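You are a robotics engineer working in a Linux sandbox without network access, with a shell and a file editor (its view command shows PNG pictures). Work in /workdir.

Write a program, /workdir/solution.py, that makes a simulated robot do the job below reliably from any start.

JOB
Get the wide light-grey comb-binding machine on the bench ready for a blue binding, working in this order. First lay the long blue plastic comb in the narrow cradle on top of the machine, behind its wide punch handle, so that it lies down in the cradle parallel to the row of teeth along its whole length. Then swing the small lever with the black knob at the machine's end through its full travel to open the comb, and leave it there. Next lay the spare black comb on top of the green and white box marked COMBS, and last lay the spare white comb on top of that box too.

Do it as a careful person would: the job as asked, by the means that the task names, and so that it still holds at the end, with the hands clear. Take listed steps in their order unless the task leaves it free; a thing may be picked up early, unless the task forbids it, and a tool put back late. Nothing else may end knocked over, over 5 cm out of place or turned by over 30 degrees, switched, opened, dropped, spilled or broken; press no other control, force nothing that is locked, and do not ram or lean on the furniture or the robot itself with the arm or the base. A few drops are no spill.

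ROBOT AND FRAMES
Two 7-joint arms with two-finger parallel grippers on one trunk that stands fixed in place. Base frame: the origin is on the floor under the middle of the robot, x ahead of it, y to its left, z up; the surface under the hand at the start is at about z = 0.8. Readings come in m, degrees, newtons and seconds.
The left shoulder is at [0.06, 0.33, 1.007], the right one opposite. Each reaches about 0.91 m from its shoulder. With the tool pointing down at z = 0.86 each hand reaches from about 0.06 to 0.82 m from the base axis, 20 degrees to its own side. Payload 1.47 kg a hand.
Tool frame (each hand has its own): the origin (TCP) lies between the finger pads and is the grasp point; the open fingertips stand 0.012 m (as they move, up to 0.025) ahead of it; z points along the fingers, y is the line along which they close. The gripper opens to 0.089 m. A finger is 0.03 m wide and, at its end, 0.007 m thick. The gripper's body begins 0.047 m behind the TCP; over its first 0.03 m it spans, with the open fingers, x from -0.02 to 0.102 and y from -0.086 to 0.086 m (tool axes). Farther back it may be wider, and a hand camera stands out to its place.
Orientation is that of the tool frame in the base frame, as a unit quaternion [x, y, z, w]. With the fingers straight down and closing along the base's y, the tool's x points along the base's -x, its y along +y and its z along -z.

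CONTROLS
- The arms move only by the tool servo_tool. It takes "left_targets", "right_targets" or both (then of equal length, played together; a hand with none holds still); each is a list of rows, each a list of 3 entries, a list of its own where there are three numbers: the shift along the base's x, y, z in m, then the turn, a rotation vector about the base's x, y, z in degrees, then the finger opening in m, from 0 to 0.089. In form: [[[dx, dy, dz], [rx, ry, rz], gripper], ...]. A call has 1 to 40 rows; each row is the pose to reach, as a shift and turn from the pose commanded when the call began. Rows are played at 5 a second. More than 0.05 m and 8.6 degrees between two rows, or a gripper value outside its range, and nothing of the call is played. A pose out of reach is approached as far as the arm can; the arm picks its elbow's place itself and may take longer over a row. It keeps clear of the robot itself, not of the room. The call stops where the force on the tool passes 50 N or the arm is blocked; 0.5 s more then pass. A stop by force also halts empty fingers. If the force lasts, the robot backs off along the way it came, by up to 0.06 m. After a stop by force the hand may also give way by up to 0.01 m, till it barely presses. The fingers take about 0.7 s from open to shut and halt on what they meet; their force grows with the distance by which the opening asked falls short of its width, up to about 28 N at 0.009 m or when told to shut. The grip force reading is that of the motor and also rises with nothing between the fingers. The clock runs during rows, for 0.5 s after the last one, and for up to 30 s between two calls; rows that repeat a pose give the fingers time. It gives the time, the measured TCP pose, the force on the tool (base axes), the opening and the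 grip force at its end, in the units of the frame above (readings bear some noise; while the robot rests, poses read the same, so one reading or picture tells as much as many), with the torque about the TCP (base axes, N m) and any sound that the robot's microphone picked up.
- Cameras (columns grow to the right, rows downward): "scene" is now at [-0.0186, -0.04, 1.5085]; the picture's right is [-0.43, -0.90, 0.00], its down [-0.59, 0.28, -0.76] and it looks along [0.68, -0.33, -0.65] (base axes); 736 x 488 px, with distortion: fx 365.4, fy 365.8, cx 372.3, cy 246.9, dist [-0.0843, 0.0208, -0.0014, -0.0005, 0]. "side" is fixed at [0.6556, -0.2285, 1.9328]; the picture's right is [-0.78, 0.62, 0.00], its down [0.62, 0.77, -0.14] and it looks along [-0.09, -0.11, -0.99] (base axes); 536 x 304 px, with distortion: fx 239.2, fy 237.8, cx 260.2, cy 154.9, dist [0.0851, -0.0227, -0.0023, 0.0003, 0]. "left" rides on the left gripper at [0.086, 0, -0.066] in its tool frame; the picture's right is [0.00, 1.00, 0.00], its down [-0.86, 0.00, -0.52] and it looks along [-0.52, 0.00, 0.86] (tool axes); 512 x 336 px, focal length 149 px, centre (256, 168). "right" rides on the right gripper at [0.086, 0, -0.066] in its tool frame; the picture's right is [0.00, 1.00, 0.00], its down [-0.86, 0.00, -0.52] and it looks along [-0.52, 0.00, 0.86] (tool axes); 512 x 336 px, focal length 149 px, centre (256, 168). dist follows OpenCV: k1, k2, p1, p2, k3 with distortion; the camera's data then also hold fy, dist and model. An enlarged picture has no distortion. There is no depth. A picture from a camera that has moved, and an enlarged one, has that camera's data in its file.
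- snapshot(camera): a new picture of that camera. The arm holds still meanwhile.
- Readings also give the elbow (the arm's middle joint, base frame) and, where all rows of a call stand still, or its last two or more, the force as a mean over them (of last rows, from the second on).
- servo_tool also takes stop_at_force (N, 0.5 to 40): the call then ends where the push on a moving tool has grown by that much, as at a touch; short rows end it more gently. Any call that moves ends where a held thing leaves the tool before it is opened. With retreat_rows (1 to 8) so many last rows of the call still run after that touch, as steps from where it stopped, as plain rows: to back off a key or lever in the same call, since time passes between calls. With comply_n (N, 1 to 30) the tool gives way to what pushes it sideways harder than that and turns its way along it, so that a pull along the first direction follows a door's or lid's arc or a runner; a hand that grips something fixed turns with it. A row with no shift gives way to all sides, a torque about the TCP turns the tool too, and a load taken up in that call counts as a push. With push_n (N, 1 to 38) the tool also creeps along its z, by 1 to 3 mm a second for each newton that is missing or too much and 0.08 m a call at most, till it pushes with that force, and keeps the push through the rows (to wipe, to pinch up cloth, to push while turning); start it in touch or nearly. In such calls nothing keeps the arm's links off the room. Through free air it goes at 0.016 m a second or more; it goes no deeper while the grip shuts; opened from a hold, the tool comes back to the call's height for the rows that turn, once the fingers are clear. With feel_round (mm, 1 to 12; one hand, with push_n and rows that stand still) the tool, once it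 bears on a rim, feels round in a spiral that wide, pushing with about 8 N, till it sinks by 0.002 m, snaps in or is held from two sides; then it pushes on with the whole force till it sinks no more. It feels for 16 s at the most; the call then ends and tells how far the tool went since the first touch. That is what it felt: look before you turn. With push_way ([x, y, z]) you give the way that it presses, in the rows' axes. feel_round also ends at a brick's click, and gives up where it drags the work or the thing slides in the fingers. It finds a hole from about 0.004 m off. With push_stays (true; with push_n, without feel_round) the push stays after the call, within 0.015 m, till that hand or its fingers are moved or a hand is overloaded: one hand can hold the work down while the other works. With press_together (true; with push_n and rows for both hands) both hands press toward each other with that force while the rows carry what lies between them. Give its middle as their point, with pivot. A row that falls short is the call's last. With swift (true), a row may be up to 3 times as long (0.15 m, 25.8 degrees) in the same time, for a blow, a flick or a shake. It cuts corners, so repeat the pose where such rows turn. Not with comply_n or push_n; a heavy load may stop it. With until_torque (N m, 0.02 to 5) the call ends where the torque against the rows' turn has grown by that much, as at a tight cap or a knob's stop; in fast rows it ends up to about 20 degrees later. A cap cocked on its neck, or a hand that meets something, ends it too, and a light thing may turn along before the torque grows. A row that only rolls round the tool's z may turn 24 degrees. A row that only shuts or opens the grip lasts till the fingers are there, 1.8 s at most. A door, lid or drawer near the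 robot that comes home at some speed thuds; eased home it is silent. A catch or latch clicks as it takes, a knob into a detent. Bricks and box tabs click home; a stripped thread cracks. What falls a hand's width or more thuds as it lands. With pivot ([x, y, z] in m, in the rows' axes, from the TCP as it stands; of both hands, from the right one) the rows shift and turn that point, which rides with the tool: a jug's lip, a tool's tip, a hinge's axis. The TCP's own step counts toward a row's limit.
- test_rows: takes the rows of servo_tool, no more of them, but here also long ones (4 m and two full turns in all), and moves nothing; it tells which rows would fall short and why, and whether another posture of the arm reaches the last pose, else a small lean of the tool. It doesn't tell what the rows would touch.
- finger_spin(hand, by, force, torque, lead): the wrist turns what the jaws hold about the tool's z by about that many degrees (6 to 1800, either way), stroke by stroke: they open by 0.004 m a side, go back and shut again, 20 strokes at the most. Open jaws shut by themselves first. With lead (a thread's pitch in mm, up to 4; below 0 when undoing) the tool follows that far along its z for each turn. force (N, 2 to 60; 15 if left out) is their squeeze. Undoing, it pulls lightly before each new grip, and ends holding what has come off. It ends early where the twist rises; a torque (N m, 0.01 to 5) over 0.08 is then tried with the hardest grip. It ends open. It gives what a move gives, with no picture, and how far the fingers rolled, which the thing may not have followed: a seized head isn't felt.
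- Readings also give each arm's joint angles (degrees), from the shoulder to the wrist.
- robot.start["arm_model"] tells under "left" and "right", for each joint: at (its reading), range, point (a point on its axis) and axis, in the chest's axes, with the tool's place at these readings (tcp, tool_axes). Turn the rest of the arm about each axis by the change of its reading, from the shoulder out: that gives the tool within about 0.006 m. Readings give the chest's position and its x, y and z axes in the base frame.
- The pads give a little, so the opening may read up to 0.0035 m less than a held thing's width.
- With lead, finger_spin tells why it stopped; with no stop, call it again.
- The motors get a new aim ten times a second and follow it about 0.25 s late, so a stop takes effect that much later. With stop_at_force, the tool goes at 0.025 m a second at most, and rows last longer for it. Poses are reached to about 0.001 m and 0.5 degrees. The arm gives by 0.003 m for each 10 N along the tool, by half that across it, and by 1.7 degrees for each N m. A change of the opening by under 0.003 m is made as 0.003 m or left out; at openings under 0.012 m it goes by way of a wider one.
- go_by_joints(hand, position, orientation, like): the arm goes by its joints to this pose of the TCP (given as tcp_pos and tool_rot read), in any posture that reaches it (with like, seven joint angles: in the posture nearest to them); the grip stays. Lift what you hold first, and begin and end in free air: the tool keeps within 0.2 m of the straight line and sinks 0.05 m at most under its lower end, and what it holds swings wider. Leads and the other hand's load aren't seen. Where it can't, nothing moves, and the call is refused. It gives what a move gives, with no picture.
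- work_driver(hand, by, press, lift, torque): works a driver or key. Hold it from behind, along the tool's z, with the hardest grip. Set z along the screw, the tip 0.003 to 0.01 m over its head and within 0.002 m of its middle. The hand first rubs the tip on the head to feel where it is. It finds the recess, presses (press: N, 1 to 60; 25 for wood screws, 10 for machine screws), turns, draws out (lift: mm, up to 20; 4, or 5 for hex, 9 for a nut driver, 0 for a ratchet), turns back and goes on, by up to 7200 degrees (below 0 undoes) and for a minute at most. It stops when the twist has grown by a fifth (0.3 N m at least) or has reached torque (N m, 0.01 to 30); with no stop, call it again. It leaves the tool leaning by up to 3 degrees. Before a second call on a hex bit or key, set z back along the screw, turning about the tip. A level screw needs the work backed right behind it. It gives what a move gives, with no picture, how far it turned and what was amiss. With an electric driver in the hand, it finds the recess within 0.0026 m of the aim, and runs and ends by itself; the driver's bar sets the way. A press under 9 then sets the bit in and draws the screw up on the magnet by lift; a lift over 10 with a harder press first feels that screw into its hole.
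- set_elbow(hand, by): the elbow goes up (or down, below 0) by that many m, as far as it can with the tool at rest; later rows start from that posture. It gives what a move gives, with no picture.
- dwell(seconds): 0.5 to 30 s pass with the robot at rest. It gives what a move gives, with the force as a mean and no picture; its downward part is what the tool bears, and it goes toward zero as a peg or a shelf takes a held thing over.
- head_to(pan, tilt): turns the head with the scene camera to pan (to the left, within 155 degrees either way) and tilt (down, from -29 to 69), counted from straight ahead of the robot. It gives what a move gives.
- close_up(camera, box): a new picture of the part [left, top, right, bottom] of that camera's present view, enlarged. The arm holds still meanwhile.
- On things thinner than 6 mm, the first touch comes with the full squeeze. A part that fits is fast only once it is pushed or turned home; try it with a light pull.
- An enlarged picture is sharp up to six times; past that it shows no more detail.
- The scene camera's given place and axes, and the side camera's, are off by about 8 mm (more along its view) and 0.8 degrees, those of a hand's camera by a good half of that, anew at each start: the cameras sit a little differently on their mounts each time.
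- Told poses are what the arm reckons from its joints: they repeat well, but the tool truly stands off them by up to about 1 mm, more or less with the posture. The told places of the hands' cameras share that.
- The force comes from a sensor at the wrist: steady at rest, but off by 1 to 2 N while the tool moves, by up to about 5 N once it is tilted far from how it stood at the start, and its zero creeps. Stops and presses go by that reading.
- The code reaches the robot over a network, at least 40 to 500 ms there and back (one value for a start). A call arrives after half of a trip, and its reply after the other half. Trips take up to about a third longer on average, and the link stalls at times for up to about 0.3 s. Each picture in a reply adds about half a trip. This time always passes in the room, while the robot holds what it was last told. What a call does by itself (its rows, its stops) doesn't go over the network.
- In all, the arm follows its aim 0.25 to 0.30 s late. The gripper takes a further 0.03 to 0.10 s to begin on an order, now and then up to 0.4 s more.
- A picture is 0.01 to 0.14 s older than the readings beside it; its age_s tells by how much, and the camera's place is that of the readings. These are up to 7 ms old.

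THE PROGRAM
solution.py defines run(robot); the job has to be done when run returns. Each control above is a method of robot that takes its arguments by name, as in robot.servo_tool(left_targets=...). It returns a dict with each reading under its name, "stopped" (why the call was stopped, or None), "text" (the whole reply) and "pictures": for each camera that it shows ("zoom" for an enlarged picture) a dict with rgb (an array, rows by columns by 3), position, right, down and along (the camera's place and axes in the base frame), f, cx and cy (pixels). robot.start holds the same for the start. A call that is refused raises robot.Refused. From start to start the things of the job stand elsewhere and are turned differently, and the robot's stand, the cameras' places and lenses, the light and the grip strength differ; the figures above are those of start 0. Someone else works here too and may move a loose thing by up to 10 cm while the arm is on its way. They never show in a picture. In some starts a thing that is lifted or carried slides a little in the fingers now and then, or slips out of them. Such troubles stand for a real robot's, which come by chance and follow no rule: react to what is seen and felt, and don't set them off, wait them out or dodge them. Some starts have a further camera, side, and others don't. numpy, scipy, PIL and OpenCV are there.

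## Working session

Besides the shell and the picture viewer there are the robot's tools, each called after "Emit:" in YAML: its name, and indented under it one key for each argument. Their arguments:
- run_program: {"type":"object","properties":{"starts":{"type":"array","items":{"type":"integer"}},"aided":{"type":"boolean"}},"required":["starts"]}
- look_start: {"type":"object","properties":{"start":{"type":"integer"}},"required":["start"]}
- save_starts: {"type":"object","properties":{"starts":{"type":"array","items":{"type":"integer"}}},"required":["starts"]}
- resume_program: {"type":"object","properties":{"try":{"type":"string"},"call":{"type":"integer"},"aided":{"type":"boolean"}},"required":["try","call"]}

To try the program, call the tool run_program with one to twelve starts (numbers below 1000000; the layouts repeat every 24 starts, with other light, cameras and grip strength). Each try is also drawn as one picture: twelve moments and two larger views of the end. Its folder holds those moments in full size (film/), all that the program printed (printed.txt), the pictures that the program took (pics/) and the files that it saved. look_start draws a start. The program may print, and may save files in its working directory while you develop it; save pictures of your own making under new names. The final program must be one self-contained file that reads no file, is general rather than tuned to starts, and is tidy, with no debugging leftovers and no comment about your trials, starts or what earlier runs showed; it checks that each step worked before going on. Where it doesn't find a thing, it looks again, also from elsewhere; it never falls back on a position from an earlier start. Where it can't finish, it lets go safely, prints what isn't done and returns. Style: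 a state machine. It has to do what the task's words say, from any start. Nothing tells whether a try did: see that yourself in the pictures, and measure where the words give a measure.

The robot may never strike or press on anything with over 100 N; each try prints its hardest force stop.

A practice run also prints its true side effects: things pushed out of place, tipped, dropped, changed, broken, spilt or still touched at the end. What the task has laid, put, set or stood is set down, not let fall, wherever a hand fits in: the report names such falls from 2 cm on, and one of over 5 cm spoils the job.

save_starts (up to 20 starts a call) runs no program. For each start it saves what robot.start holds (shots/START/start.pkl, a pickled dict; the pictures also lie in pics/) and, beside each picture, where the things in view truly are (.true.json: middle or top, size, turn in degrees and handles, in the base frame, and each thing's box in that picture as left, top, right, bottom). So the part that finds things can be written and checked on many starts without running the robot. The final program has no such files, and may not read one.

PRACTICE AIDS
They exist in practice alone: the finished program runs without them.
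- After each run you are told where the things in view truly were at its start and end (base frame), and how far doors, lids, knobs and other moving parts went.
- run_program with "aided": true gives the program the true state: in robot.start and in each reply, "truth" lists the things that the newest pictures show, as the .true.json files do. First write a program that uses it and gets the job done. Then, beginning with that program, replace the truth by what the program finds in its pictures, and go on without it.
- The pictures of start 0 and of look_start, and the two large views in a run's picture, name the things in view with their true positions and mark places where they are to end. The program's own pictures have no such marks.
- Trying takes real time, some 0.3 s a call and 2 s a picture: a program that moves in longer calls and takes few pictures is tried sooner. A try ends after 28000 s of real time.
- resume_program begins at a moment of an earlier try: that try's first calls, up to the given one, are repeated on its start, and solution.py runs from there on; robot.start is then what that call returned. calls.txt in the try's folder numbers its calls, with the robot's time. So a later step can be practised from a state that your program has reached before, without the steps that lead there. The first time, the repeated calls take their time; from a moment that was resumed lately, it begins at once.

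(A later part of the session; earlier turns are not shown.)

Emit:
run_program:
  starts: [305,418,531,644,757,870,983,1096,1209,1322]
  aided: false

```text
start 305: the program ran to its end; ended at 389 s after 218 calls; force stops 0; side effects: none; picture: runs/034_start305/film.png
truly, at the start (base frame, m): binding comb middle [0.28, 0.05, 0.806], turned 90.0 degrees; comb cradle top [0.6, 0.05, 0.875], turned -90.0 degrees; comb opening lever middle [0.59, -0.138, 0.928], turned to 0.0 degrees (shut 0.0, open 70.0); binding comb middle [0.47, 0.29, 0.806], turned 0.0 degrees; comb box middle [0.442, 0.414, 0.83], turned 2.0 degrees; binding comb middle [0.47, 0.33, 0.806], turned 0.0 degrees; comb binder lever middle [0.441, 0.05, 1.011], turned to -0.0 degrees (shut 0.0, open 55.0); comb binder middle [0.485, 0.05, 0.846], turned -90.0 degrees
truly, at the end (base frame, m): binding comb middle [0.601, 0.05, 0.881], turned 90.0 degrees; comb cradle top [0.6, 0.05, 0.875], turned -90.0 degrees; comb opening lever middle [0.517, -0.138, 0.877], turned to 70.0 degrees (shut 0.0, open 70.0); binding comb middle [0.443, 0.435, 0.866], turned 2.0 degrees; comb box middle [0.442, 0.414, 0.83], turned 2.0 degrees; binding comb middle [0.447, 0.395, 0.866], turned 2.0 degrees
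truly, parts that move: comb opening lever turns from 0 (shut) to 70 (open) degrees: 0 at the start, 0 to 70 on the way, 70 at the end; comb binder lever turns from 0 (shut) to 55 (open) degrees: -0 at the start, -0 to -0 on the way, -0 at the end; time stamp print bar slides from 0 (shut) to 2 (open) mm: -0 at the start, -0 to -0 on the way, -0 at the end; sharpener crank turns from 0 (shut) to 360 (open) degrees: 0 at the start, 0 to 0 on the way, 0 at the end; check writer lever turns from 0 (shut) to 55 (open) degrees: -0 at the start, -0 to -0 on the way, -0 at the end; check writer ones slider slides from 0 (shut) to 108 (open) mm: 0 at the start, 0 to 0 on the way, 0 at the end; seal embosser lever turns from 0 (shut) to 55 (open) degrees: -0 at the start, -0 to -0 on the way, -0 at the end
Done: laying the blue comb in the cradle
Done: swinging the lever through its travel
Done: laying the black comb on the box
Done: laying the white comb on the box

start 418: the program ran to its end; ended at 313 s after 182 calls; force stops 0; side effects: none; picture: runs/034_start418/film.png
truly, at the start (base frame, m): binding comb middle [0.23, 0.0, 0.806], turned 90.0 degrees; comb cradle top [0.55, 0.0, 0.875], turned -90.0 degrees; comb opening lever middle [0.54, -0.188, 0.928], turned to 0.0 degrees (shut 0.0, open 70.0); binding comb middle [0.42, 0.24, 0.806], turned 0.0 degrees; comb box middle [0.347, 0.447, 0.83], turned 91.0 degrees; binding comb middle [0.42, 0.28, 0.806], turned 0.0 degrees; comb binder lever middle [0.391, 0.0, 1.011], turned to -0.0 degrees (shut 0.0, open 55.0); comb binder middle [0.435, 0.0, 0.846], turned -90.0 degrees
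truly, at the end (base frame, m): binding comb middle [0.549, -0.003, 0.881], turned 89.0 degrees; comb cradle top [0.55, 0.0, 0.875], turned -90.0 degrees; comb opening lever middle [0.467, -0.188, 0.877], turned to 70.0 degrees (shut 0.0, open 70.0); binding comb middle [0.329, 0.448, 0.866], turned 90.0 degrees; comb box middle [0.347, 0.447, 0.83], turned 91.0 degrees; binding comb middle [0.366, 0.45, 0.866], turned 90.0 degrees
truly, parts that move: comb opening lever turns from 0 (shut) to 70 (open) degrees: 0 at the start, 0 to 70 on the way, 70 at the end; comb binder lever turns from 0 (shut) to 55 (open) degrees: -0 at the start, -0 to -0 on the way, -0 at the end; time stamp print bar slides from 0 (shut) to 2 (open) mm: -0 at the start, -0 to -0 on the way, -0 at the end; sharpener crank turns from 0 (shut) to 360 (open) degrees: 0 at the start, 0 to 0 on the way, 0 at the end; check writer lever turns from 0 (shut) to 55 (open) degrees: -0 at the start, -0 to -0 on the way, -0 at the end; seal embosser lever turns from 0 (shut) to 55 (open) degrees: -0 at the start, -0 to -0 on the way, -0 at the end; bench window right crank turns from 0 (shut) to 1440 (open) degrees: 0 at the start, 0 to 0 on the way, 0 at the end
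Done: laying the blue comb in the cradle
Done: swinging the lever through its travel
Done: laying the black comb on the box
Done: laying the white comb on the box

start 531: the program ran to its end; ended at 359 s after 185 calls; force stops 0; side effects: none; picture: runs/034_start531/film.png
truly, at the start (base frame, m): binding comb middle [0.33, 0.2, 0.806], turned 90.0 degrees; comb cradle top [0.65, 0.2, 0.875], turned -90.0 degrees; comb opening lever middle [0.64, 0.012, 0.928], turned to 0.0 degrees (shut 0.0, open 70.0); binding comb middle [0.52, 0.44, 0.806], turned 0.0 degrees; comb box middle [0.361, 0.645, 0.83], turned -136.0 degrees; binding comb middle [0.52, 0.48, 0.806], turned 0.0 degrees; comb binder lever middle [0.491, 0.2, 1.011], turned to -0.0 degrees (shut 0.0, open 55.0); comb binder middle [0.535, 0.2, 0.846], turned -90.0 degrees
truly, at the end (base frame, m): binding comb middle [0.651, 0.2, 0.881], turned 90.0 degrees; comb cradle top [0.65, 0.2, 0.875], turned -90.0 degrees; comb opening lever middle [0.567, 0.012, 0.877], turned to 70.0 degrees (shut 0.0, open 70.0); binding comb middle [0.376, 0.628, 0.866], turned 44.0 degrees; comb box middle [0.361, 0.645, 0.83], turned -136.0 degrees; binding comb middle [0.347, 0.658, 0.866], turned 44.0 degrees
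truly, parts that move: comb opening lever turns from 0 (shut) to 70 (open) degrees: 0 at the start, 0 to 70 on the way, 70 at the end; comb binder lever turns from 0 (shut) to 55 (open) degrees: -0 at the start, -0 to -0 on the way, -0 at the end; sharpener crank turns from 0 (shut) to 360 (open) degrees: 0 at the start, 0 to 0 on the way, 0 at the end; check writer lever turns from 0 (shut) to 55 (open) degrees: -0 at the start, -0 to -0 on the way, -0 at the end; time stamp print bar slides from 0 (shut) to 2 (open) mm: -0 at the start, -0 to -0 on the way, -0 at the end; bench window right crank turns from 0 (shut) to 1440 (open) degrees: 0 at the start, 0 to 0 on the way, 0 at the end
Done: laying the blue comb in the cradle
Done: swinging the lever through its travel
Done: laying the black comb on the box
Done: laying the white comb on the box

start 644: the program ran to its end; ended at 382 s after 223 calls; force stops 0; side effects: none; picture: runs/034_start644/film.png
truly, at the start (base frame, m): binding comb middle [0.28, 0.05, 0.806], turned 90.0 degrees; comb cradle top [0.6, 0.05, 0.875], turned -90.0 degrees; comb opening lever middle [0.59, -0.138, 0.928], turned to 0.0 degrees (shut 0.0, open 70.0); binding comb middle [0.47, 0.29, 0.806], turned 0.0 degrees; comb box middle [0.366, 0.535, 0.83], turned -100.0 degrees; binding comb middle [0.47, 0.33, 0.806], turned 0.0 degrees; comb binder lever middle [0.441, 0.05, 1.011], turned to -0.0 degrees (shut 0.0, open 55.0); comb binder middle [0.485, 0.05, 0.846], turned -90.0 degrees
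truly, at the end (base frame, m): binding comb middle [0.601, 0.047, 0.881], turned 90.0 degrees; comb cradle top [0.6, 0.05, 0.875], turned -90.0 degrees; comb opening lever middle [0.517, -0.138, 0.877], turned to 70.0 degrees (shut 0.0, open 70.0); binding comb middle [0.385, 0.533, 0.866], turned 80.0 degrees; comb box middle [0.366, 0.535, 0.83], turned -100.0 degrees; binding comb middle [0.344, 0.539, 0.866], turned 80.0 degrees
truly, parts that move: comb opening lever turns from 0 (shut) to 70 (open) degrees: 0 at the start, 0 to 70 on the way, 70 at the end; comb binder lever turns from 0 (shut) to 55 (open) degrees: -0 at the start, -0 to -0 on the way, -0 at the end; time stamp print bar slides from 0 (shut) to 2 (open) mm: -0 at the start, -0 to -0 on the way, -0 at the end; sharpener crank turns from 0 (shut) to 360 (open) degrees: 0 at the start, 0 to 0 on the way, 0 at the end; check writer lever turns from 0 (shut) to 55 (open) degrees: -0 at the start, -0 to -0 on the way, -0 at the end; bench window right lock lever turns from 0 (shut) to 140 (open) degrees: -0 at the start, -0 to -0 on the way, -0 at the end; bench window right crank turns from 0 (shut) to 1440 (open) degrees: 0 at the start, 0 to 0 on the way, 0 at the end
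carry: the left arm was stopped on its way: stopped (left hand): the held thing left the tool; the commanded pose is now the measured one
Done: laying the blue comb in the cradle
Done: swinging the lever through its travel
Done: laying the black comb on the box
Done: laying the white comb on the box

start 757: the program ran to its end; ended at 338 s after 176 calls; force stops 0; side effects: none; picture: runs/034_start757/film.png
truly, at the start (base frame, m): binding comb middle [0.375, -0.375, 0.806], turned 45.0 degrees; comb cradle top [0.601, -0.601, 0.875], turned -135.0 degrees; comb opening lever middle [0.461, -0.727, 0.928], turned to 0.0 degrees (shut 0.0, open 70.0); binding comb middle [0.679, -0.339, 0.806], turned -45.0 degrees; comb box middle [0.756, -0.068, 0.83], turned -114.0 degrees; binding comb middle [0.707, -0.311, 0.806], turned -45.0 degrees; comb binder lever middle [0.489, -0.488, 1.011], turned to -0.0 degrees (shut 0.0, open 55.0); comb binder middle [0.52, -0.52, 0.846], turned -135.0 degrees
truly, at the end (base frame, m): binding comb middle [0.601, -0.603, 0.881], turned 45.0 degrees; comb cradle top [0.601, -0.601, 0.875], turned -135.0 degrees; comb opening lever middle [0.41, -0.675, 0.877], turned to 70.0 degrees (shut 0.0, open 70.0); binding comb middle [0.775, -0.083, 0.866], turned 66.0 degrees; comb box middle [0.756, -0.068, 0.83], turned -114.0 degrees; binding comb middle [0.736, -0.062, 0.866], turned 66.0 degrees
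truly, parts that move: comb opening lever turns from 0 (shut) to 70 (open) degrees: 0 at the start, 0 to 70 on the way, 70 at the end; comb binder lever turns from 0 (shut) to 55 (open) degrees: -0 at the start, -0 to -0 on the way, -0 at the end; time stamp print bar slides from 0 (shut) to 2 (open) mm: -0 at the start, -0 to -0 on the way, -0 at the end; check writer lever turns from 0 (shut) to 55 (open) degrees: -0 at the start, -0 to -0 on the way, -0 at the end; bench window right crank turns from 0 (shut) to 1440 (open) degrees: 0 at the start, 0 to 0 on the way, 0 at the end; sharpener crank turns from 0 (shut) to 360 (open) degrees: 0 at the start, 0 to 0 on the way, 0 at the end
Done: laying the blue comb in the cradle
Done: swinging the lever through its travel
Done: laying the black comb on the box
Done: laying the white comb on the box

start 870: the program ran to its end; ended at 522 s after 263 calls; force stops 0; side effects: none; picture: runs/034_start870/film.png
truly, at the start (base frame, m): binding comb middle [0.28, -0.05, 0.806], turned 90.0 degrees; comb cradle top [0.6, -0.05, 0.875], turned -90.0 degrees; comb opening lever middle [0.59, -0.238, 0.928], turned to 0.0 degrees (shut 0.0, open 70.0); binding comb middle [0.47, 0.19, 0.806], turned 0.0 degrees; comb box middle [0.308, 0.449, 0.83], turned 91.0 degrees; binding comb middle [0.47, 0.23, 0.806], turned 0.0 degrees; comb binder lever middle [0.441, -0.05, 1.011], turned to -0.0 degrees (shut 0.0, open 55.0); comb binder middle [0.485, -0.05, 0.846], turned -90.0 degrees
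truly, at the end (base frame, m): binding comb middle [0.6, -0.047, 0.881], turned -90.0 degrees; comb cradle top [0.6, -0.05, 0.875], turned -90.0 degrees; comb opening lever middle [0.517, -0.238, 0.877], turned to 70.0 degrees (shut 0.0, open 70.0); binding comb middle [0.292, 0.439, 0.866], turned 90.0 degrees; comb box middle [0.308, 0.449, 0.83], turned 91.0 degrees; binding comb middle [0.327, 0.45, 0.866], turned 90.0 degrees
truly, parts that move: comb opening lever turns from 0 (shut) to 70 (open) degrees: 0 at the start, 0 to 70 on the way, 70 at the end; comb binder lever turns from 0 (shut) to 55 (open) degrees: -0 at the start, -0 to -0 on the way, -0 at the end; sharpener crank turns from 0 (shut) to 360 (open) degrees: 0 at the start, 0 to 0 on the way, 0 at the end; check writer lever turns from 0 (shut) to 55 (open) degrees: -0 at the start, -0 to -0 on the way, -0 at the end; time stamp print bar slides from 0 (shut) to 2 (open) mm: -0 at the start, -0 to -0 on the way, -0 at the end; seal embosser lever turns from 0 (shut) to 55 (open) degrees: -0 at the start, -0 to -0 on the way, -0 at the end; bench window right crank turns from 0 (shut) to 1440 (open) degrees: 0 at the start, 0 to 0 on the way, 0 at the end
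carry: the left arm was stopped on its way: stopped (left hand): the held thing left the tool; the commanded pose is now the measured one
Done: laying the blue comb in the cradle
Done: swinging the lever through its travel
Done: laying the black comb on the box
Done: laying the white comb on the box

start 983: the program ran to its end; ended at 334 s after 188 calls; force stops 0; side effects: none; picture: runs/034_start983/film.png
truly, at the start (base frame, m): binding comb middle [0.33, 0.3, 0.806], turned 90.0 degrees; comb cradle top [0.65, 0.3, 0.875], turned -90.0 degrees; comb opening lever middle [0.64, 0.112, 0.928], turned to 0.0 degrees (shut 0.0, open 70.0); binding comb middle [0.52, 0.54, 0.806], turned 0.0 degrees; comb box middle [0.344, 0.774, 0.83], turned -97.0 degrees; binding comb middle [0.52, 0.58, 0.806], turned 0.0 degrees; comb binder lever middle [0.491, 0.3, 1.011], turned to -0.0 degrees (shut 0.0, open 55.0); ink pad middle [0.586, -0.02, 0.808], turned -90.0 degrees; comb binder middle [0.535, 0.3, 0.846], turned -90.0 degrees; rubber stamp middle [0.576, -0.15, 0.839], turned -90.0 degrees
truly, at the end (base frame, m): binding comb middle [0.651, 0.302, 0.881], turned 90.0 degrees; comb cradle top [0.65, 0.3, 0.875], turned -90.0 degrees; comb opening lever middle [0.567, 0.112, 0.877], turned to 70.0 degrees (shut 0.0, open 70.0); binding comb middle [0.363, 0.773, 0.866], turned 84.0 degrees; comb box middle [0.344, 0.774, 0.83], turned -97.0 degrees; binding comb middle [0.322, 0.778, 0.866], turned 83.0 degrees
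truly, parts that move: comb opening lever turns from 0 (shut) to 70 (open) degrees: 0 at the start, 0 to 70 on the way, 70 at the end; comb binder lever turns from 0 (shut) to 55 (open) degrees: -0 at the start, -0 to -0 on the way, -0 at the end; sharpener crank turns from 0 (shut) to 360 (open) degrees: 0 at the start, 0 to 0 on the way, 0 at the end; time stamp print bar slides from 0 (shut) to 2 (open) mm: -0 at the start, -0 to -0 on the way, -0 at the end; check writer lever turns from 0 (shut) to 55 (open) degrees: -0 at the start, -0 to -0 on the way, -0 at the end; bench window right crank turns from 0 (shut) to 1440 (open) degrees: 0 at the start, 0 to 0 on the way, 0 at the end
Done: laying the blue comb in the cradle
Done: swinging the lever through its travel
Done: laying the black comb on the box
Done: laying the white comb on the box

start 1096: the program ran to its end; ended at 449 s after 261 calls; force stops 0; side effects: none; picture: runs/034_start1096/film.png
truly, at the start (base frame, m): binding comb middle [0.23, 0.05, 0.806], turned 90.0 degrees; comb cradle top [0.55, 0.05, 0.875], turned -90.0 degrees; comb opening lever middle [0.54, -0.138, 0.928], turned to 0.0 degrees (shut 0.0, open 70.0); binding comb middle [0.42, 0.29, 0.806], turned 0.0 degrees; comb box middle [0.294, 0.592, 0.83], turned -98.0 degrees; binding comb middle [0.42, 0.33, 0.806], turned 0.0 degrees; comb binder lever middle [0.391, 0.05, 1.011], turned to -0.0 degrees (shut 0.0, open 55.0); comb binder middle [0.435, 0.05, 0.846], turned -90.0 degrees
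truly, at the end (base frame, m): binding comb middle [0.551, 0.05, 0.881], turned 90.0 degrees; comb cradle top [0.55, 0.05, 0.875], turned -90.0 degrees; comb opening lever middle [0.467, -0.138, 0.877], turned to 70.0 degrees (shut 0.0, open 70.0); binding comb middle [0.316, 0.59, 0.866], turned 82.0 degrees; comb box middle [0.294, 0.592, 0.83], turned -98.0 degrees; binding comb middle [0.273, 0.596, 0.866], turned 82.0 degrees
truly, parts that move: comb opening lever turns from 0 (shut) to 70 (open) degrees: 0 at the start, 0 to 70 on the way, 70 at the end; comb binder lever turns from 0 (shut) to 55 (open) degrees: -0 at the start, -0 to -0 on the way, -0 at the end; time stamp print bar slides from 0 (shut) to 2 (open) mm: -0 at the start, -0 to -0 on the way, -0 at the end; sharpener crank turns from 0 (shut) to 360 (open) degrees: 0 at the start, 0 to 0 on the way, 0 at the end; check writer lever turns from 0 (shut) to 55 (open) degrees: -0 at the start, -0 to -0 on the way, -0 at the end; seal embosser lever turns from 0 (shut) to 55 (open) degrees: -0 at the start, -0 to -0 on the way, -0 at the end; bench window right lock lever turns from 0 (shut) to 140 (open) degrees: -0 at the start, -0 to -0 on the way, -0 at the end; bench window left lock lever turns from 0 (shut) to 140 (open) degrees: -0 at the start, -0 to -0 on the way, -0 at the end
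take: the fingers did not come down beside the comb
take: the white comb is not where it was
Done: laying the blue comb in the cradle
Done: swinging the lever through its travel
Done: laying the black comb on the box
Done: laying the white comb on the box

start 1209: the program ran to its end; ended at 452 s after 236 calls; force stops 0; side effects: none; picture: runs/034_start1209/film.png
truly, at the start (base frame, m): binding comb middle [0.33, 0.2, 0.806], turned 90.0 degrees; comb cradle top [0.65, 0.2, 0.875], turned -90.0 degrees; comb opening lever middle [0.64, 0.012, 0.928], turned to 0.0 degrees (shut 0.0, open 70.0); binding comb middle [0.52, 0.44, 0.806], turned 0.0 degrees; comb box middle [0.496, 0.563, 0.83], turned 1.0 degrees; binding comb middle [0.52, 0.48, 0.806], turned 0.0 degrees; comb binder lever middle [0.491, 0.2, 1.011], turned to -0.0 degrees (shut 0.0, open 55.0); comb binder middle [0.535, 0.2, 0.846], turned -90.0 degrees
truly, at the end (base frame, m): binding comb middle [0.65, 0.199, 0.881], turned 91.0 degrees; comb cradle top [0.65, 0.2, 0.875], turned -90.0 degrees; comb opening lever middle [0.567, 0.012, 0.877], turned to 70.0 degrees (shut 0.0, open 70.0); binding comb middle [0.498, 0.584, 0.866], turned 1.0 degrees; comb box middle [0.496, 0.563, 0.83], turned 1.0 degrees; binding comb middle [0.495, 0.543, 0.866], turned -179.0 degrees
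truly, parts that move: comb opening lever turns from 0 (shut) to 70 (open) degrees: 0 at the start, 0 to 70 on the way, 70 at the end; comb binder lever turns from 0 (shut) to 55 (open) degrees: -0 at the start, -0 to -0 on the way, -0 at the end; sharpener crank turns from 0 (shut) to 360 (open) degrees: 0 at the start, 0 to 0 on the way, 0 at the end; check writer lever turns from 0 (shut) to 55 (open) degrees: -0 at the start, -0 to -0 on the way, -0 at the end; time stamp print bar slides from 0 (shut) to 2 (open) mm: -0 at the start, -0 to -0 on the way, -0 at the end; bench window right crank turns from 0 (shut) to 1440 (open) degrees: 0 at the start, 0 to 0 on the way, 0 at the end; seal embosser lever turns from 0 (shut) to 55 (open) degrees: -0 at the start, -0 to -0 on the way, -0 at the end
Done: laying the blue comb in the cradle
Done: swinging the lever through its travel
Done: laying the black comb on the box
Done: laying the white comb on the box

start 1322: the program ran to its end; ended at 333 s after 191 calls; force stops 0; side effects: none; picture: runs/034_start1322/film.png
truly, at the start (base frame, m): binding comb middle [0.28, 0.05, 0.806], turned 90.0 degrees; comb cradle top [0.6, 0.05, 0.875], turned -90.0 degrees; comb opening lever middle [0.59, -0.138, 0.928], turned to 0.0 degrees (shut 0.0, open 70.0); binding comb middle [0.47, 0.29, 0.806], turned 0.0 degrees; comb box middle [0.276, 0.505, 0.83], turned 77.0 degrees; binding comb middle [0.47, 0.33, 0.806], turned 0.0 degrees; comb binder lever middle [0.441, 0.05, 1.011], turned to -0.0 degrees (shut 0.0, open 55.0); comb binder middle [0.485, 0.05, 0.846], turned -90.0 degrees; ink pad middle [0.536, -0.27, 0.808], turned -90.0 degrees
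truly, at the end (base frame, m): binding comb middle [0.6, 0.05, 0.881], turned 90.0 degrees; comb cradle top [0.6, 0.05, 0.875], turned -90.0 degrees; comb opening lever middle [0.517, -0.138, 0.877], turned to 70.0 degrees (shut 0.0, open 70.0); binding comb middle [0.259, 0.511, 0.866], turned 77.0 degrees; comb box middle [0.276, 0.505, 0.83], turned 77.0 degrees; binding comb middle [0.295, 0.5, 0.866], turned 77.0 degrees
truly, parts that move: comb opening lever turns from 0 (shut) to 70 (open) degrees: 0 at the start, 0 to 70 on the way, 70 at the end; comb binder lever turns from 0 (shut) to 55 (open) degrees: -0 at the start, -0 to -0 on the way, -0 at the end; time stamp print bar slides from 0 (shut) to 2 (open) mm: -0 at the start, -0 to -0 on the way, -0 at the end; sharpener crank turns from 0 (shut) to 360 (open) degrees: 0 at the start, 0 to 0 on the way, 0 at the end; check writer lever turns from 0 (shut) to 55 (open) degrees: -0 at the start, -0 to -0 on the way, -0 at the end; bench window right crank turns from 0 (shut) to 1440 (open) degrees: 0 at the start, 0 to 0 on the way, 0 at the end
Done: laying the blue comb in the cradle
Done: swinging the lever through its travel
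Done: laying the black comb on the box
Done: laying the white comb on the box
```

```bash
cd /workdir && for s in 644 870 1096; do echo "== $s"; ls runs/034_start$s | head; cat runs/034_start$s/printed.txt; grep -n -iE "left the tool|thud|sound" runs/034_start$s/calls.txt | cut -c1-300; done; head -5 runs/034_start644/calls.txt | cut -c1-250; cat sp.py
```

```text
== 644
calls.txt
film
film.png
pics
printed.txt
solution.py
carry: the left arm was stopped on its way: stopped (left hand): the held thing left the tool; the commanded pose is now the measured one
Done: laying the blue comb in the cradle
Done: swinging the lever through its travel
Done: laying the black comb on the box
Done: laying the white comb on the box
== 870
calls.txt
film
film.png
pics
printed.txt
solution.py
carry: the left arm was stopped on its way: stopped (left hand): the held thing left the tool; the commanded pose is now the measured one
Done: laying the blue comb in the cradle
Done: swinging the lever through its travel
Done: laying the black comb on the box
Done: laying the white comb on the box
== 1096
calls.txt
film
film.png
pics
printed.txt
solution.py
take: the fingers did not come down beside the comb
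take: the white comb is not where it was
Done: laying the blue comb in the cradle
Done: swinging the lever through its travel
Done: laying the black comb on the box
Done: laying the white comb on the box
1 0.1 s close_up
2 0.4 s close_up
3 18.8 s go_by_joints
4 20.3 s go_by_joints
5 21.7 s go_by_joints
import sys,cv2,numpy as np
run=sys.argv[1];ims=[]
for a in sys.argv[2:]:
    import glob
    p=glob.glob(f'runs/{run}/pics/{a}_*.png')[0]
    im=cv2.resize(cv2.imread(p),(736,483),interpolation=cv2.INTER_CUBIC);cv2.putText(im,a,(5,15),0,0.5,(0,0,255),1);ims.append(im)
while len(ims)%2 and len(ims)>1: ims.append(ims[0]*0)
cv2.imwrite('v/sv.png',np.vstack([np.hstack(ims[i:i+2]) for i in range(0,len(ims),2)]))
```

View /workdir/runs/034_start644/film.png

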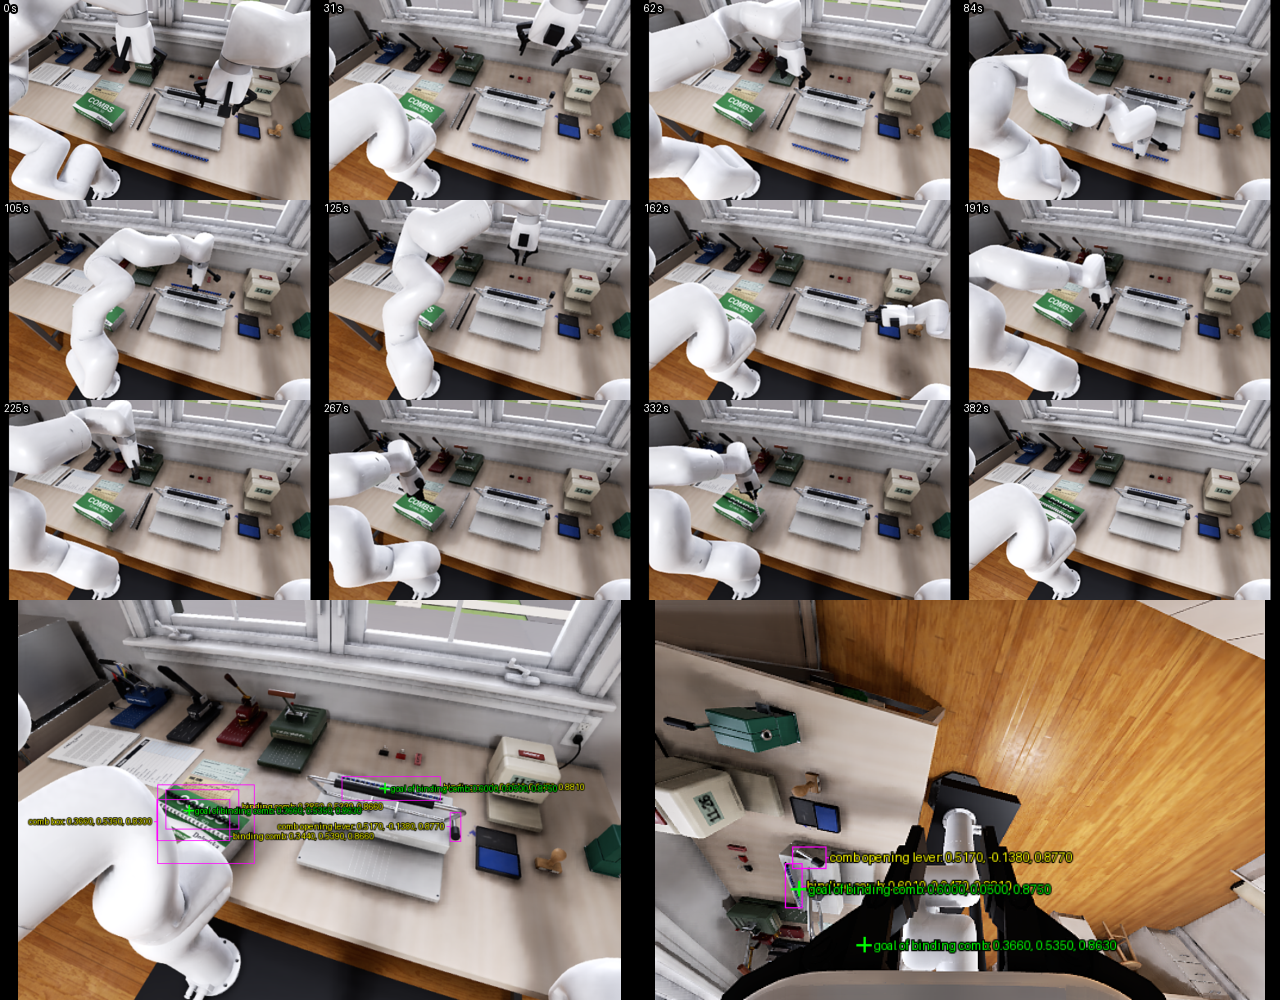

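View /workdir/runs/034_start870/film.png

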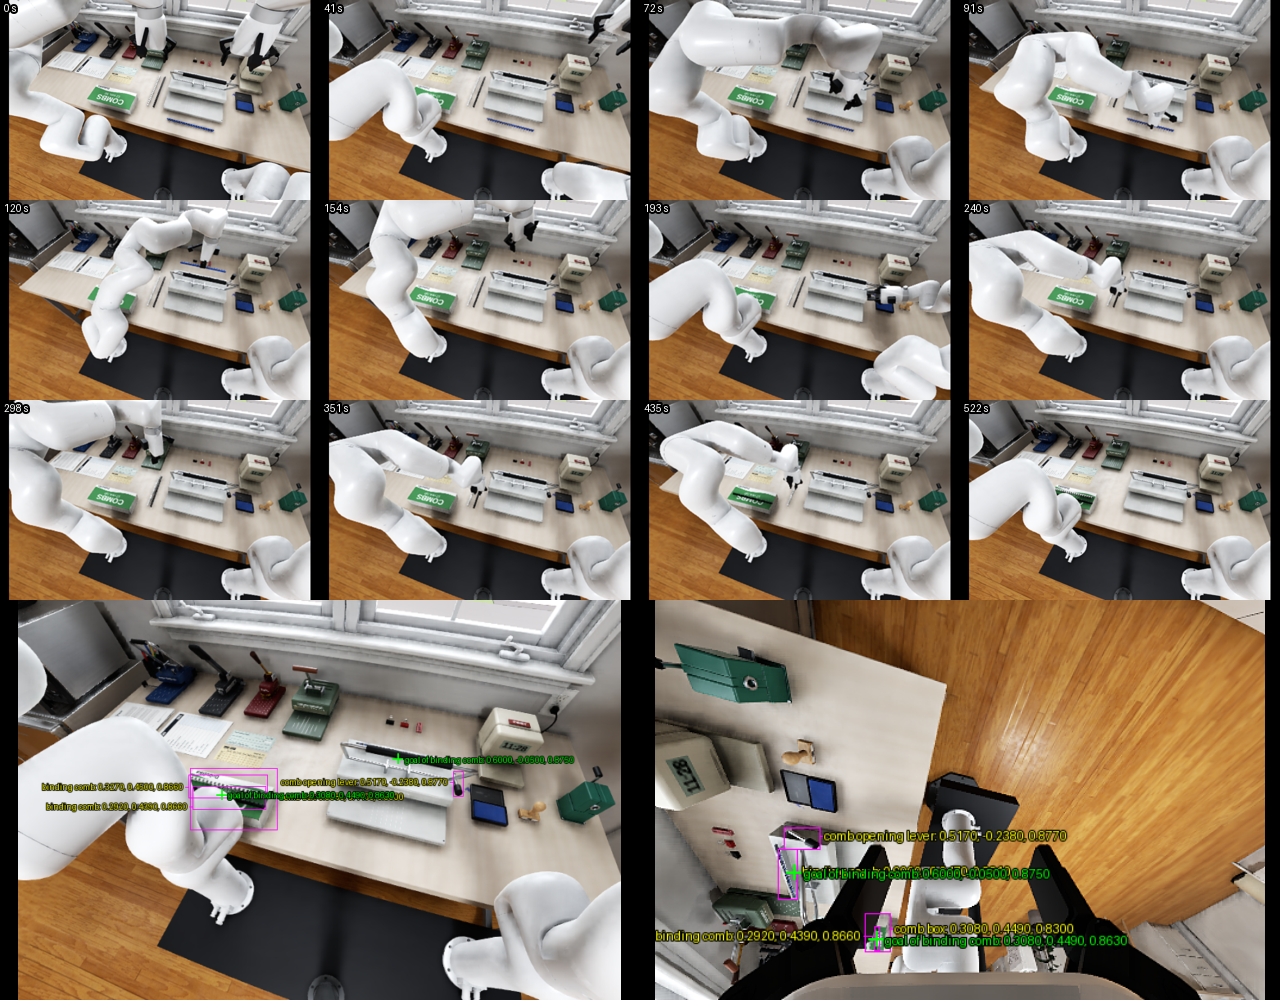

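```bash
cd /workdir && awk '$2>195 && $2<240' runs/034_start644/calls.txt | tr '\n' ';'; echo; ls runs/034_start644/pics | grep png | tr '\n' ' '; echo; echo; awk '$2>255 && $2<310' runs/034_start870/calls.txt | tr '\n' ';'; echo; ls runs/034_start870/pics | grep png | tr '\n' ' '; echo; echo; cat runs/032_start255/printed.txt; ls runs/032_start255/pics | grep png | tr '\n' ' '
```

```text
100 195.8 s dwell;101 196.7 s servo_tool;102 197.8 s dwell;103 198.6 s servo_tool;104 199.7 s dwell;105 201.3 s servo_tool;106 204.2 s servo_tool;107 205.3 s dwell;108 206.1 s servo_tool;109 207.2 s dwell;110 207.3 s close_up;111 209.1 s servo_tool;112 210.6 s servo_tool;113 212.7 s go_by_joints;114 213.8 s dwell;115 215.1 s go_by_joints;116 216.2 s dwell;117 218.1 s servo_tool;118 222.5 s go_by_joints;119 223.6 s dwell;120 225.4 s servo_tool;121 226.5 s dwell;122 226.6 s close_up;123 231.2 s go_by_joints;124 232.3 s dwell;125 232.4 s close_up;126 234.5 s close_up;127 235.2 s close_up;128 236.2 s close_up;
000_left.png 000_right.png 000_scene.png 000_side.png 001_zoom.png 002_zoom.png 015_zoom.png 027_zoom.png 032_zoom.png 033_zoom.png 038_zoom.png 053_zoom.png 061_zoom.png 081_zoom.png 082_zoom.png 094_zoom.png 103_zoom.png 112_zoom.png 114_zoom.png 115_zoom.png 116_zoom.png 121_zoom.png 134_zoom.png 148_zoom.png 151_zoom.png 152_zoom.png 153_zoom.png 154_zoom.png 159_zoom.png 172_zoom.png 189_zoom.png 197_zoom.png 198_zoom.png 199_zoom.png 203_zoom.png 204_zoom.png 205_zoom.png 209_zoom.png 222_zoom.png 238_zoom.png 246_zoom.png 247_zoom.png 248_zoom.png 253_zoom.png 

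119 255.2 s dwell;120 256.8 s go_by_joints;121 258.1 s dwell;122 259.7 s servo_tool;123 263.3 s servo_tool;124 268.3 s go_by_joints;125 269.6 s dwell;126 271.6 s servo_tool;127 272.9 s dwell;128 273.3 s close_up;129 278.8 s go_by_joints;130 280.0 s dwell;131 280.4 s close_up;132 282.9 s close_up;133 284.0 s close_up;134 285.1 s close_up;135 297.9 s servo_tool;136 299.7 s go_by_joints;137 301.0 s dwell;138 301.3 s close_up;139 304.3 s servo_tool;140 305.6 s dwell;141 306.7 s servo_tool;142 308.0 s dwell;143 309.0 s servo_tool;
000_left.png 000_right.png 000_scene.png 000_side.png 001_zoom.png 002_zoom.png 015_zoom.png 028_zoom.png 033_zoom.png 034_zoom.png 040_zoom.png 055_zoom.png 066_zoom.png 086_zoom.png 087_zoom.png 089_zoom.png 101_zoom.png 110_zoom.png 119_zoom.png 121_zoom.png 122_zoom.png 123_zoom.png 129_zoom.png 142_zoom.png 157_zoom.png 160_zoom.png 161_zoom.png 163_zoom.png 164_zoom.png 169_zoom.png 186_zoom.png 187_zoom.png 189_zoom.png 190_zoom.png 195_zoom.png 208_zoom.png 226_zoom.png 234_zoom.png 235_zoom.png 236_zoom.png 241_zoom.png 242_zoom.png 243_zoom.png 244_zoom.png 248_zoom.png 261_zoom.png 277_zoom.png 284_zoom.png 286_zoom.png 287_zoom.png 299_zoom.png 

take: the black comb is not in the fingers
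Done: laying the blue comb in the cradle
Done: swinging the lever through its travel
Done: laying the black comb on the box
Done: laying the white comb on the box
000_left.png 000_right.png 000_scene.png 000_side.png 001_zoom.png 002_zoom.png 010_zoom.png 015_zoom.png 020_zoom.png 024_zoom.png 025_zoom.png 030_zoom.png 045_zoom.png 053_zoom.png 073_zoom.png 074_zoom.png 075_zoom.png 082_zoom.png 091_zoom.png 101_zoom.png 102_zoom.png 103_zoom.png 104_zoom.png 110_zoom.png 120_zoom.png 132_zoom.png 133_zoom.png 134_zoom.png 135_zoom.png 141_zoom.png 150_zoom.png 164_zoom.png 172_zoom.png 173_zoom.png 174_zoom.png 179_zoom.png 180_zoom.png 181_zoom.png 182_zoom.png 187_zoom.png 204_zoom.png 205_zoom.png 207_zoom.png 208_zoom.png 213_zoom.png 226_zoom.png 239_zoom.png 247_zoom.png 248_zoom.png 249_zoom.png 253_zoom.png 
```

```bash
cd /workdir && python3 sp.py 034_start644 134 148 151 159 && cp v/sv.png v/s644.png && python3 sp.py 034_start870 142 157 160 169 && cp v/sv.png v/s870.png && python3 sp.py 032_start255 110 120 132 141 && cp v/sv.png v/s255.png; sed -n 84,106p runs/032_start255/calls.txt | tr '\n' ';'
```

```text
84 148.5 s close_up;85 153.5 s servo_tool;86 155.8 s go_by_joints;87 157.9 s go_by_joints;88 159.0 s dwell;89 159.1 s close_up;90 161.8 s servo_tool;91 162.8 s dwell;92 164.7 s servo_tool;93 167.7 s servo_tool;94 168.8 s dwell;95 169.6 s servo_tool;96 170.7 s dwell;97 170.7 s close_up;98 172.3 s servo_tool;99 173.6 s servo_tool;100 174.7 s dwell;101 176.1 s servo_tool;102 179.6 s servo_tool;103 183.9 s go_by_joints;104 185.2 s go_by_joints;105 186.3 s dwell;106 187.9 s servo_tool;
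```

View /workdir/v/s644.png

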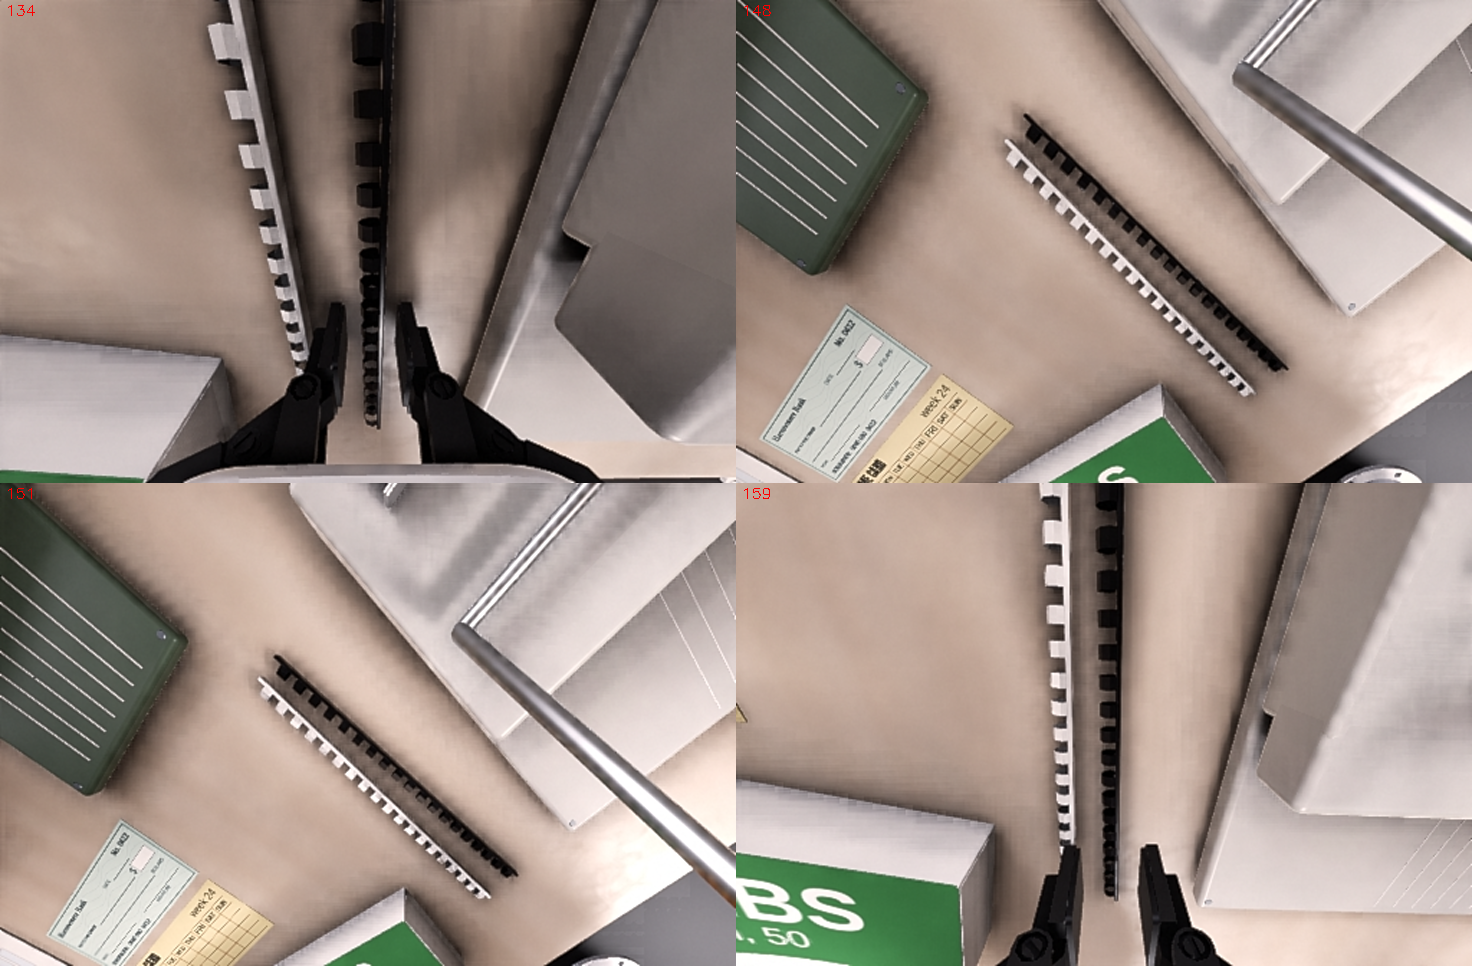

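View /workdir/v/s870.png

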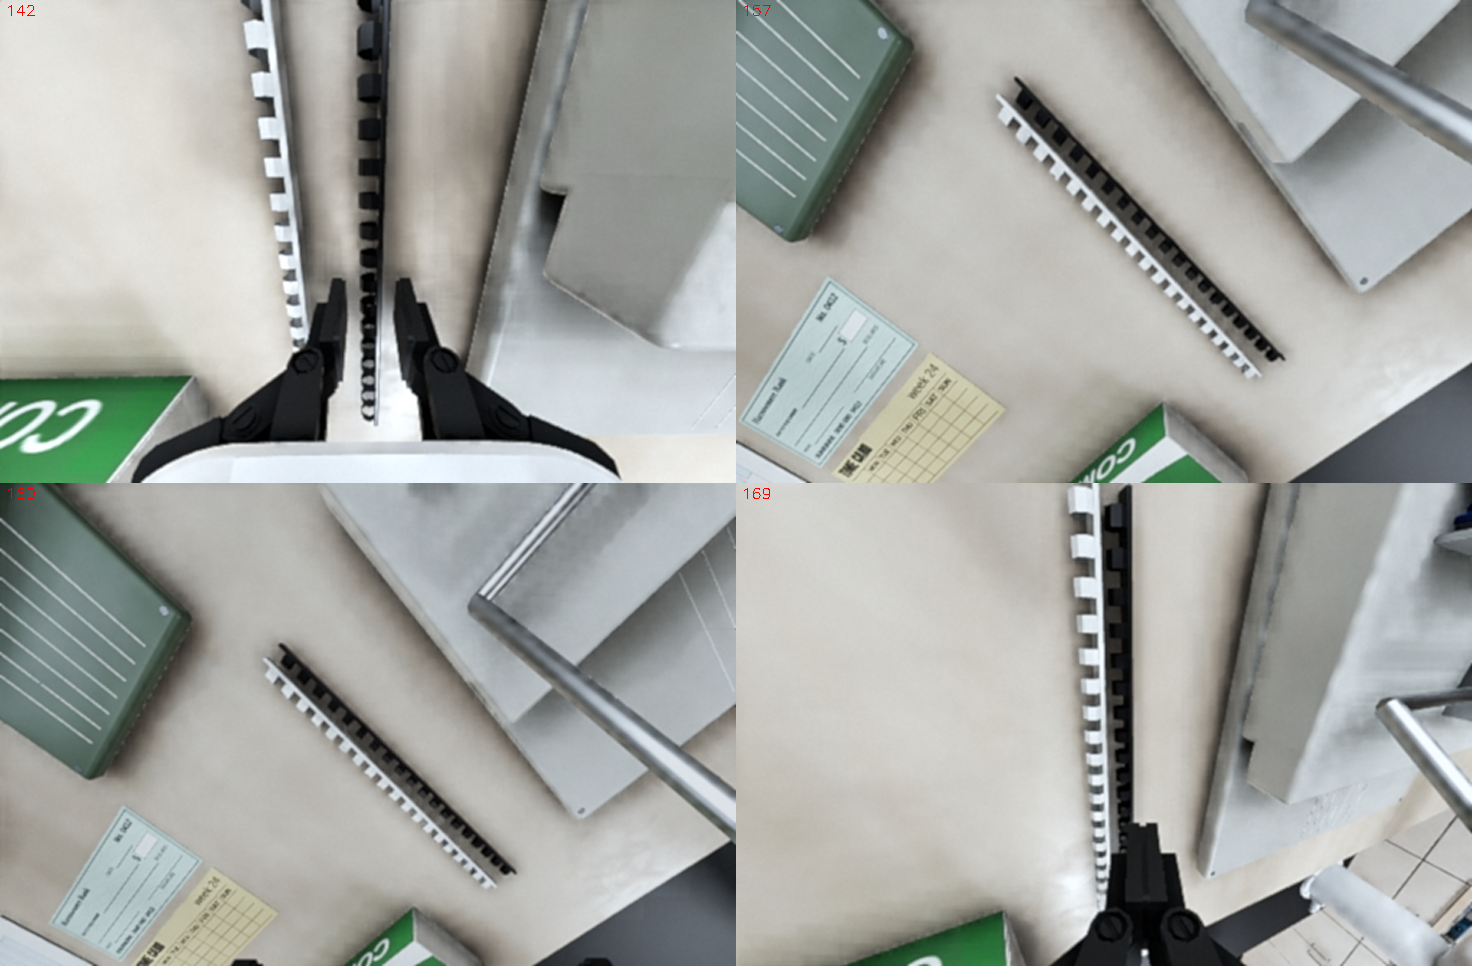

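View /workdir/v/s255.png

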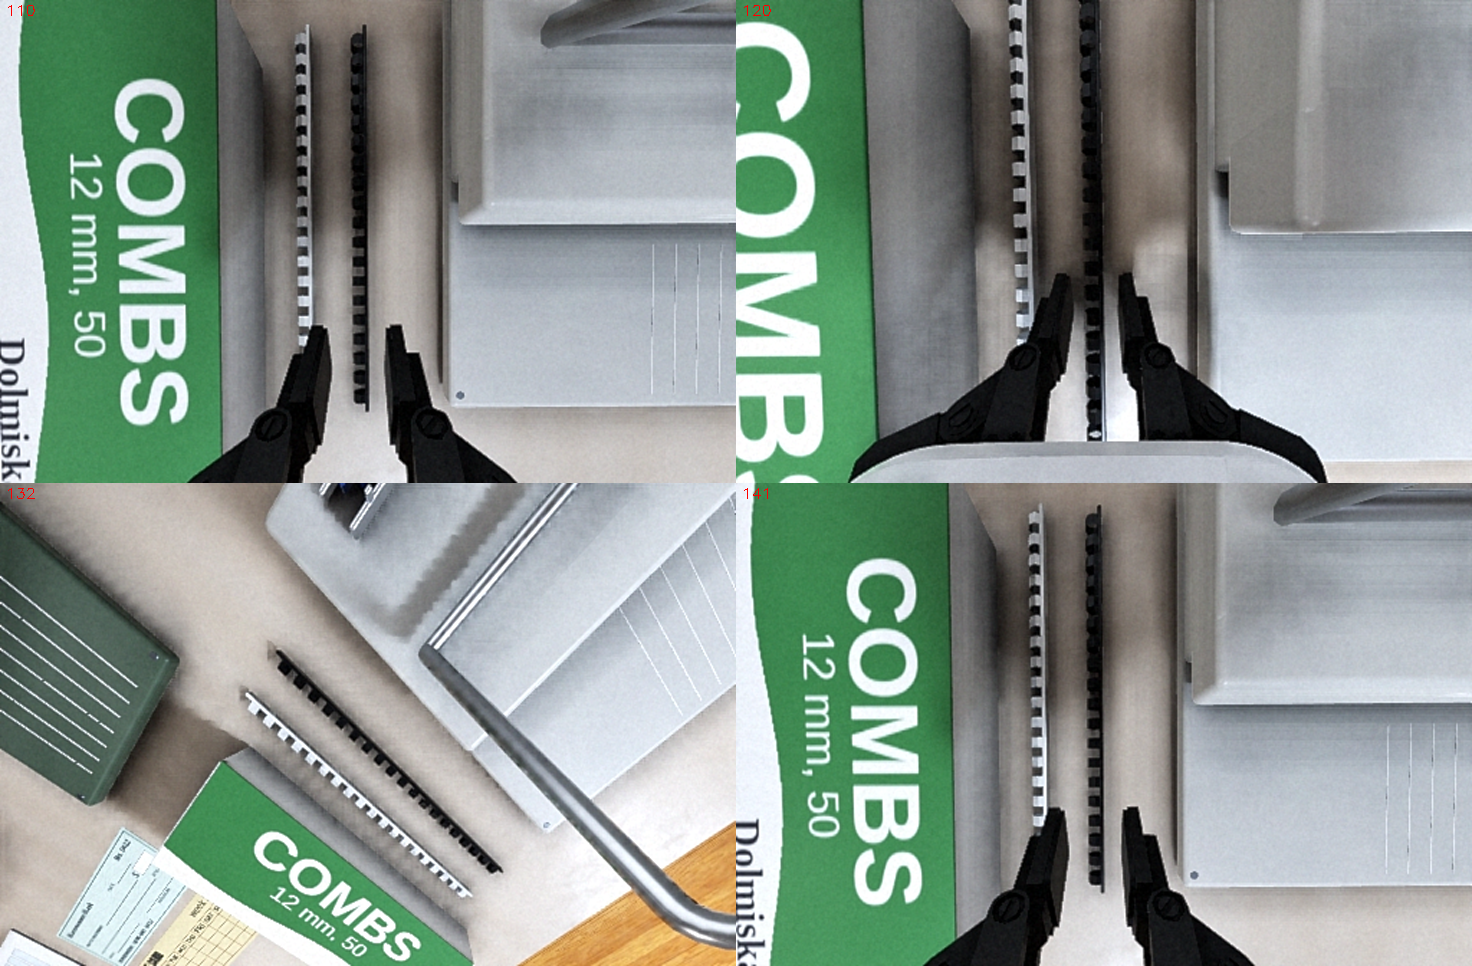

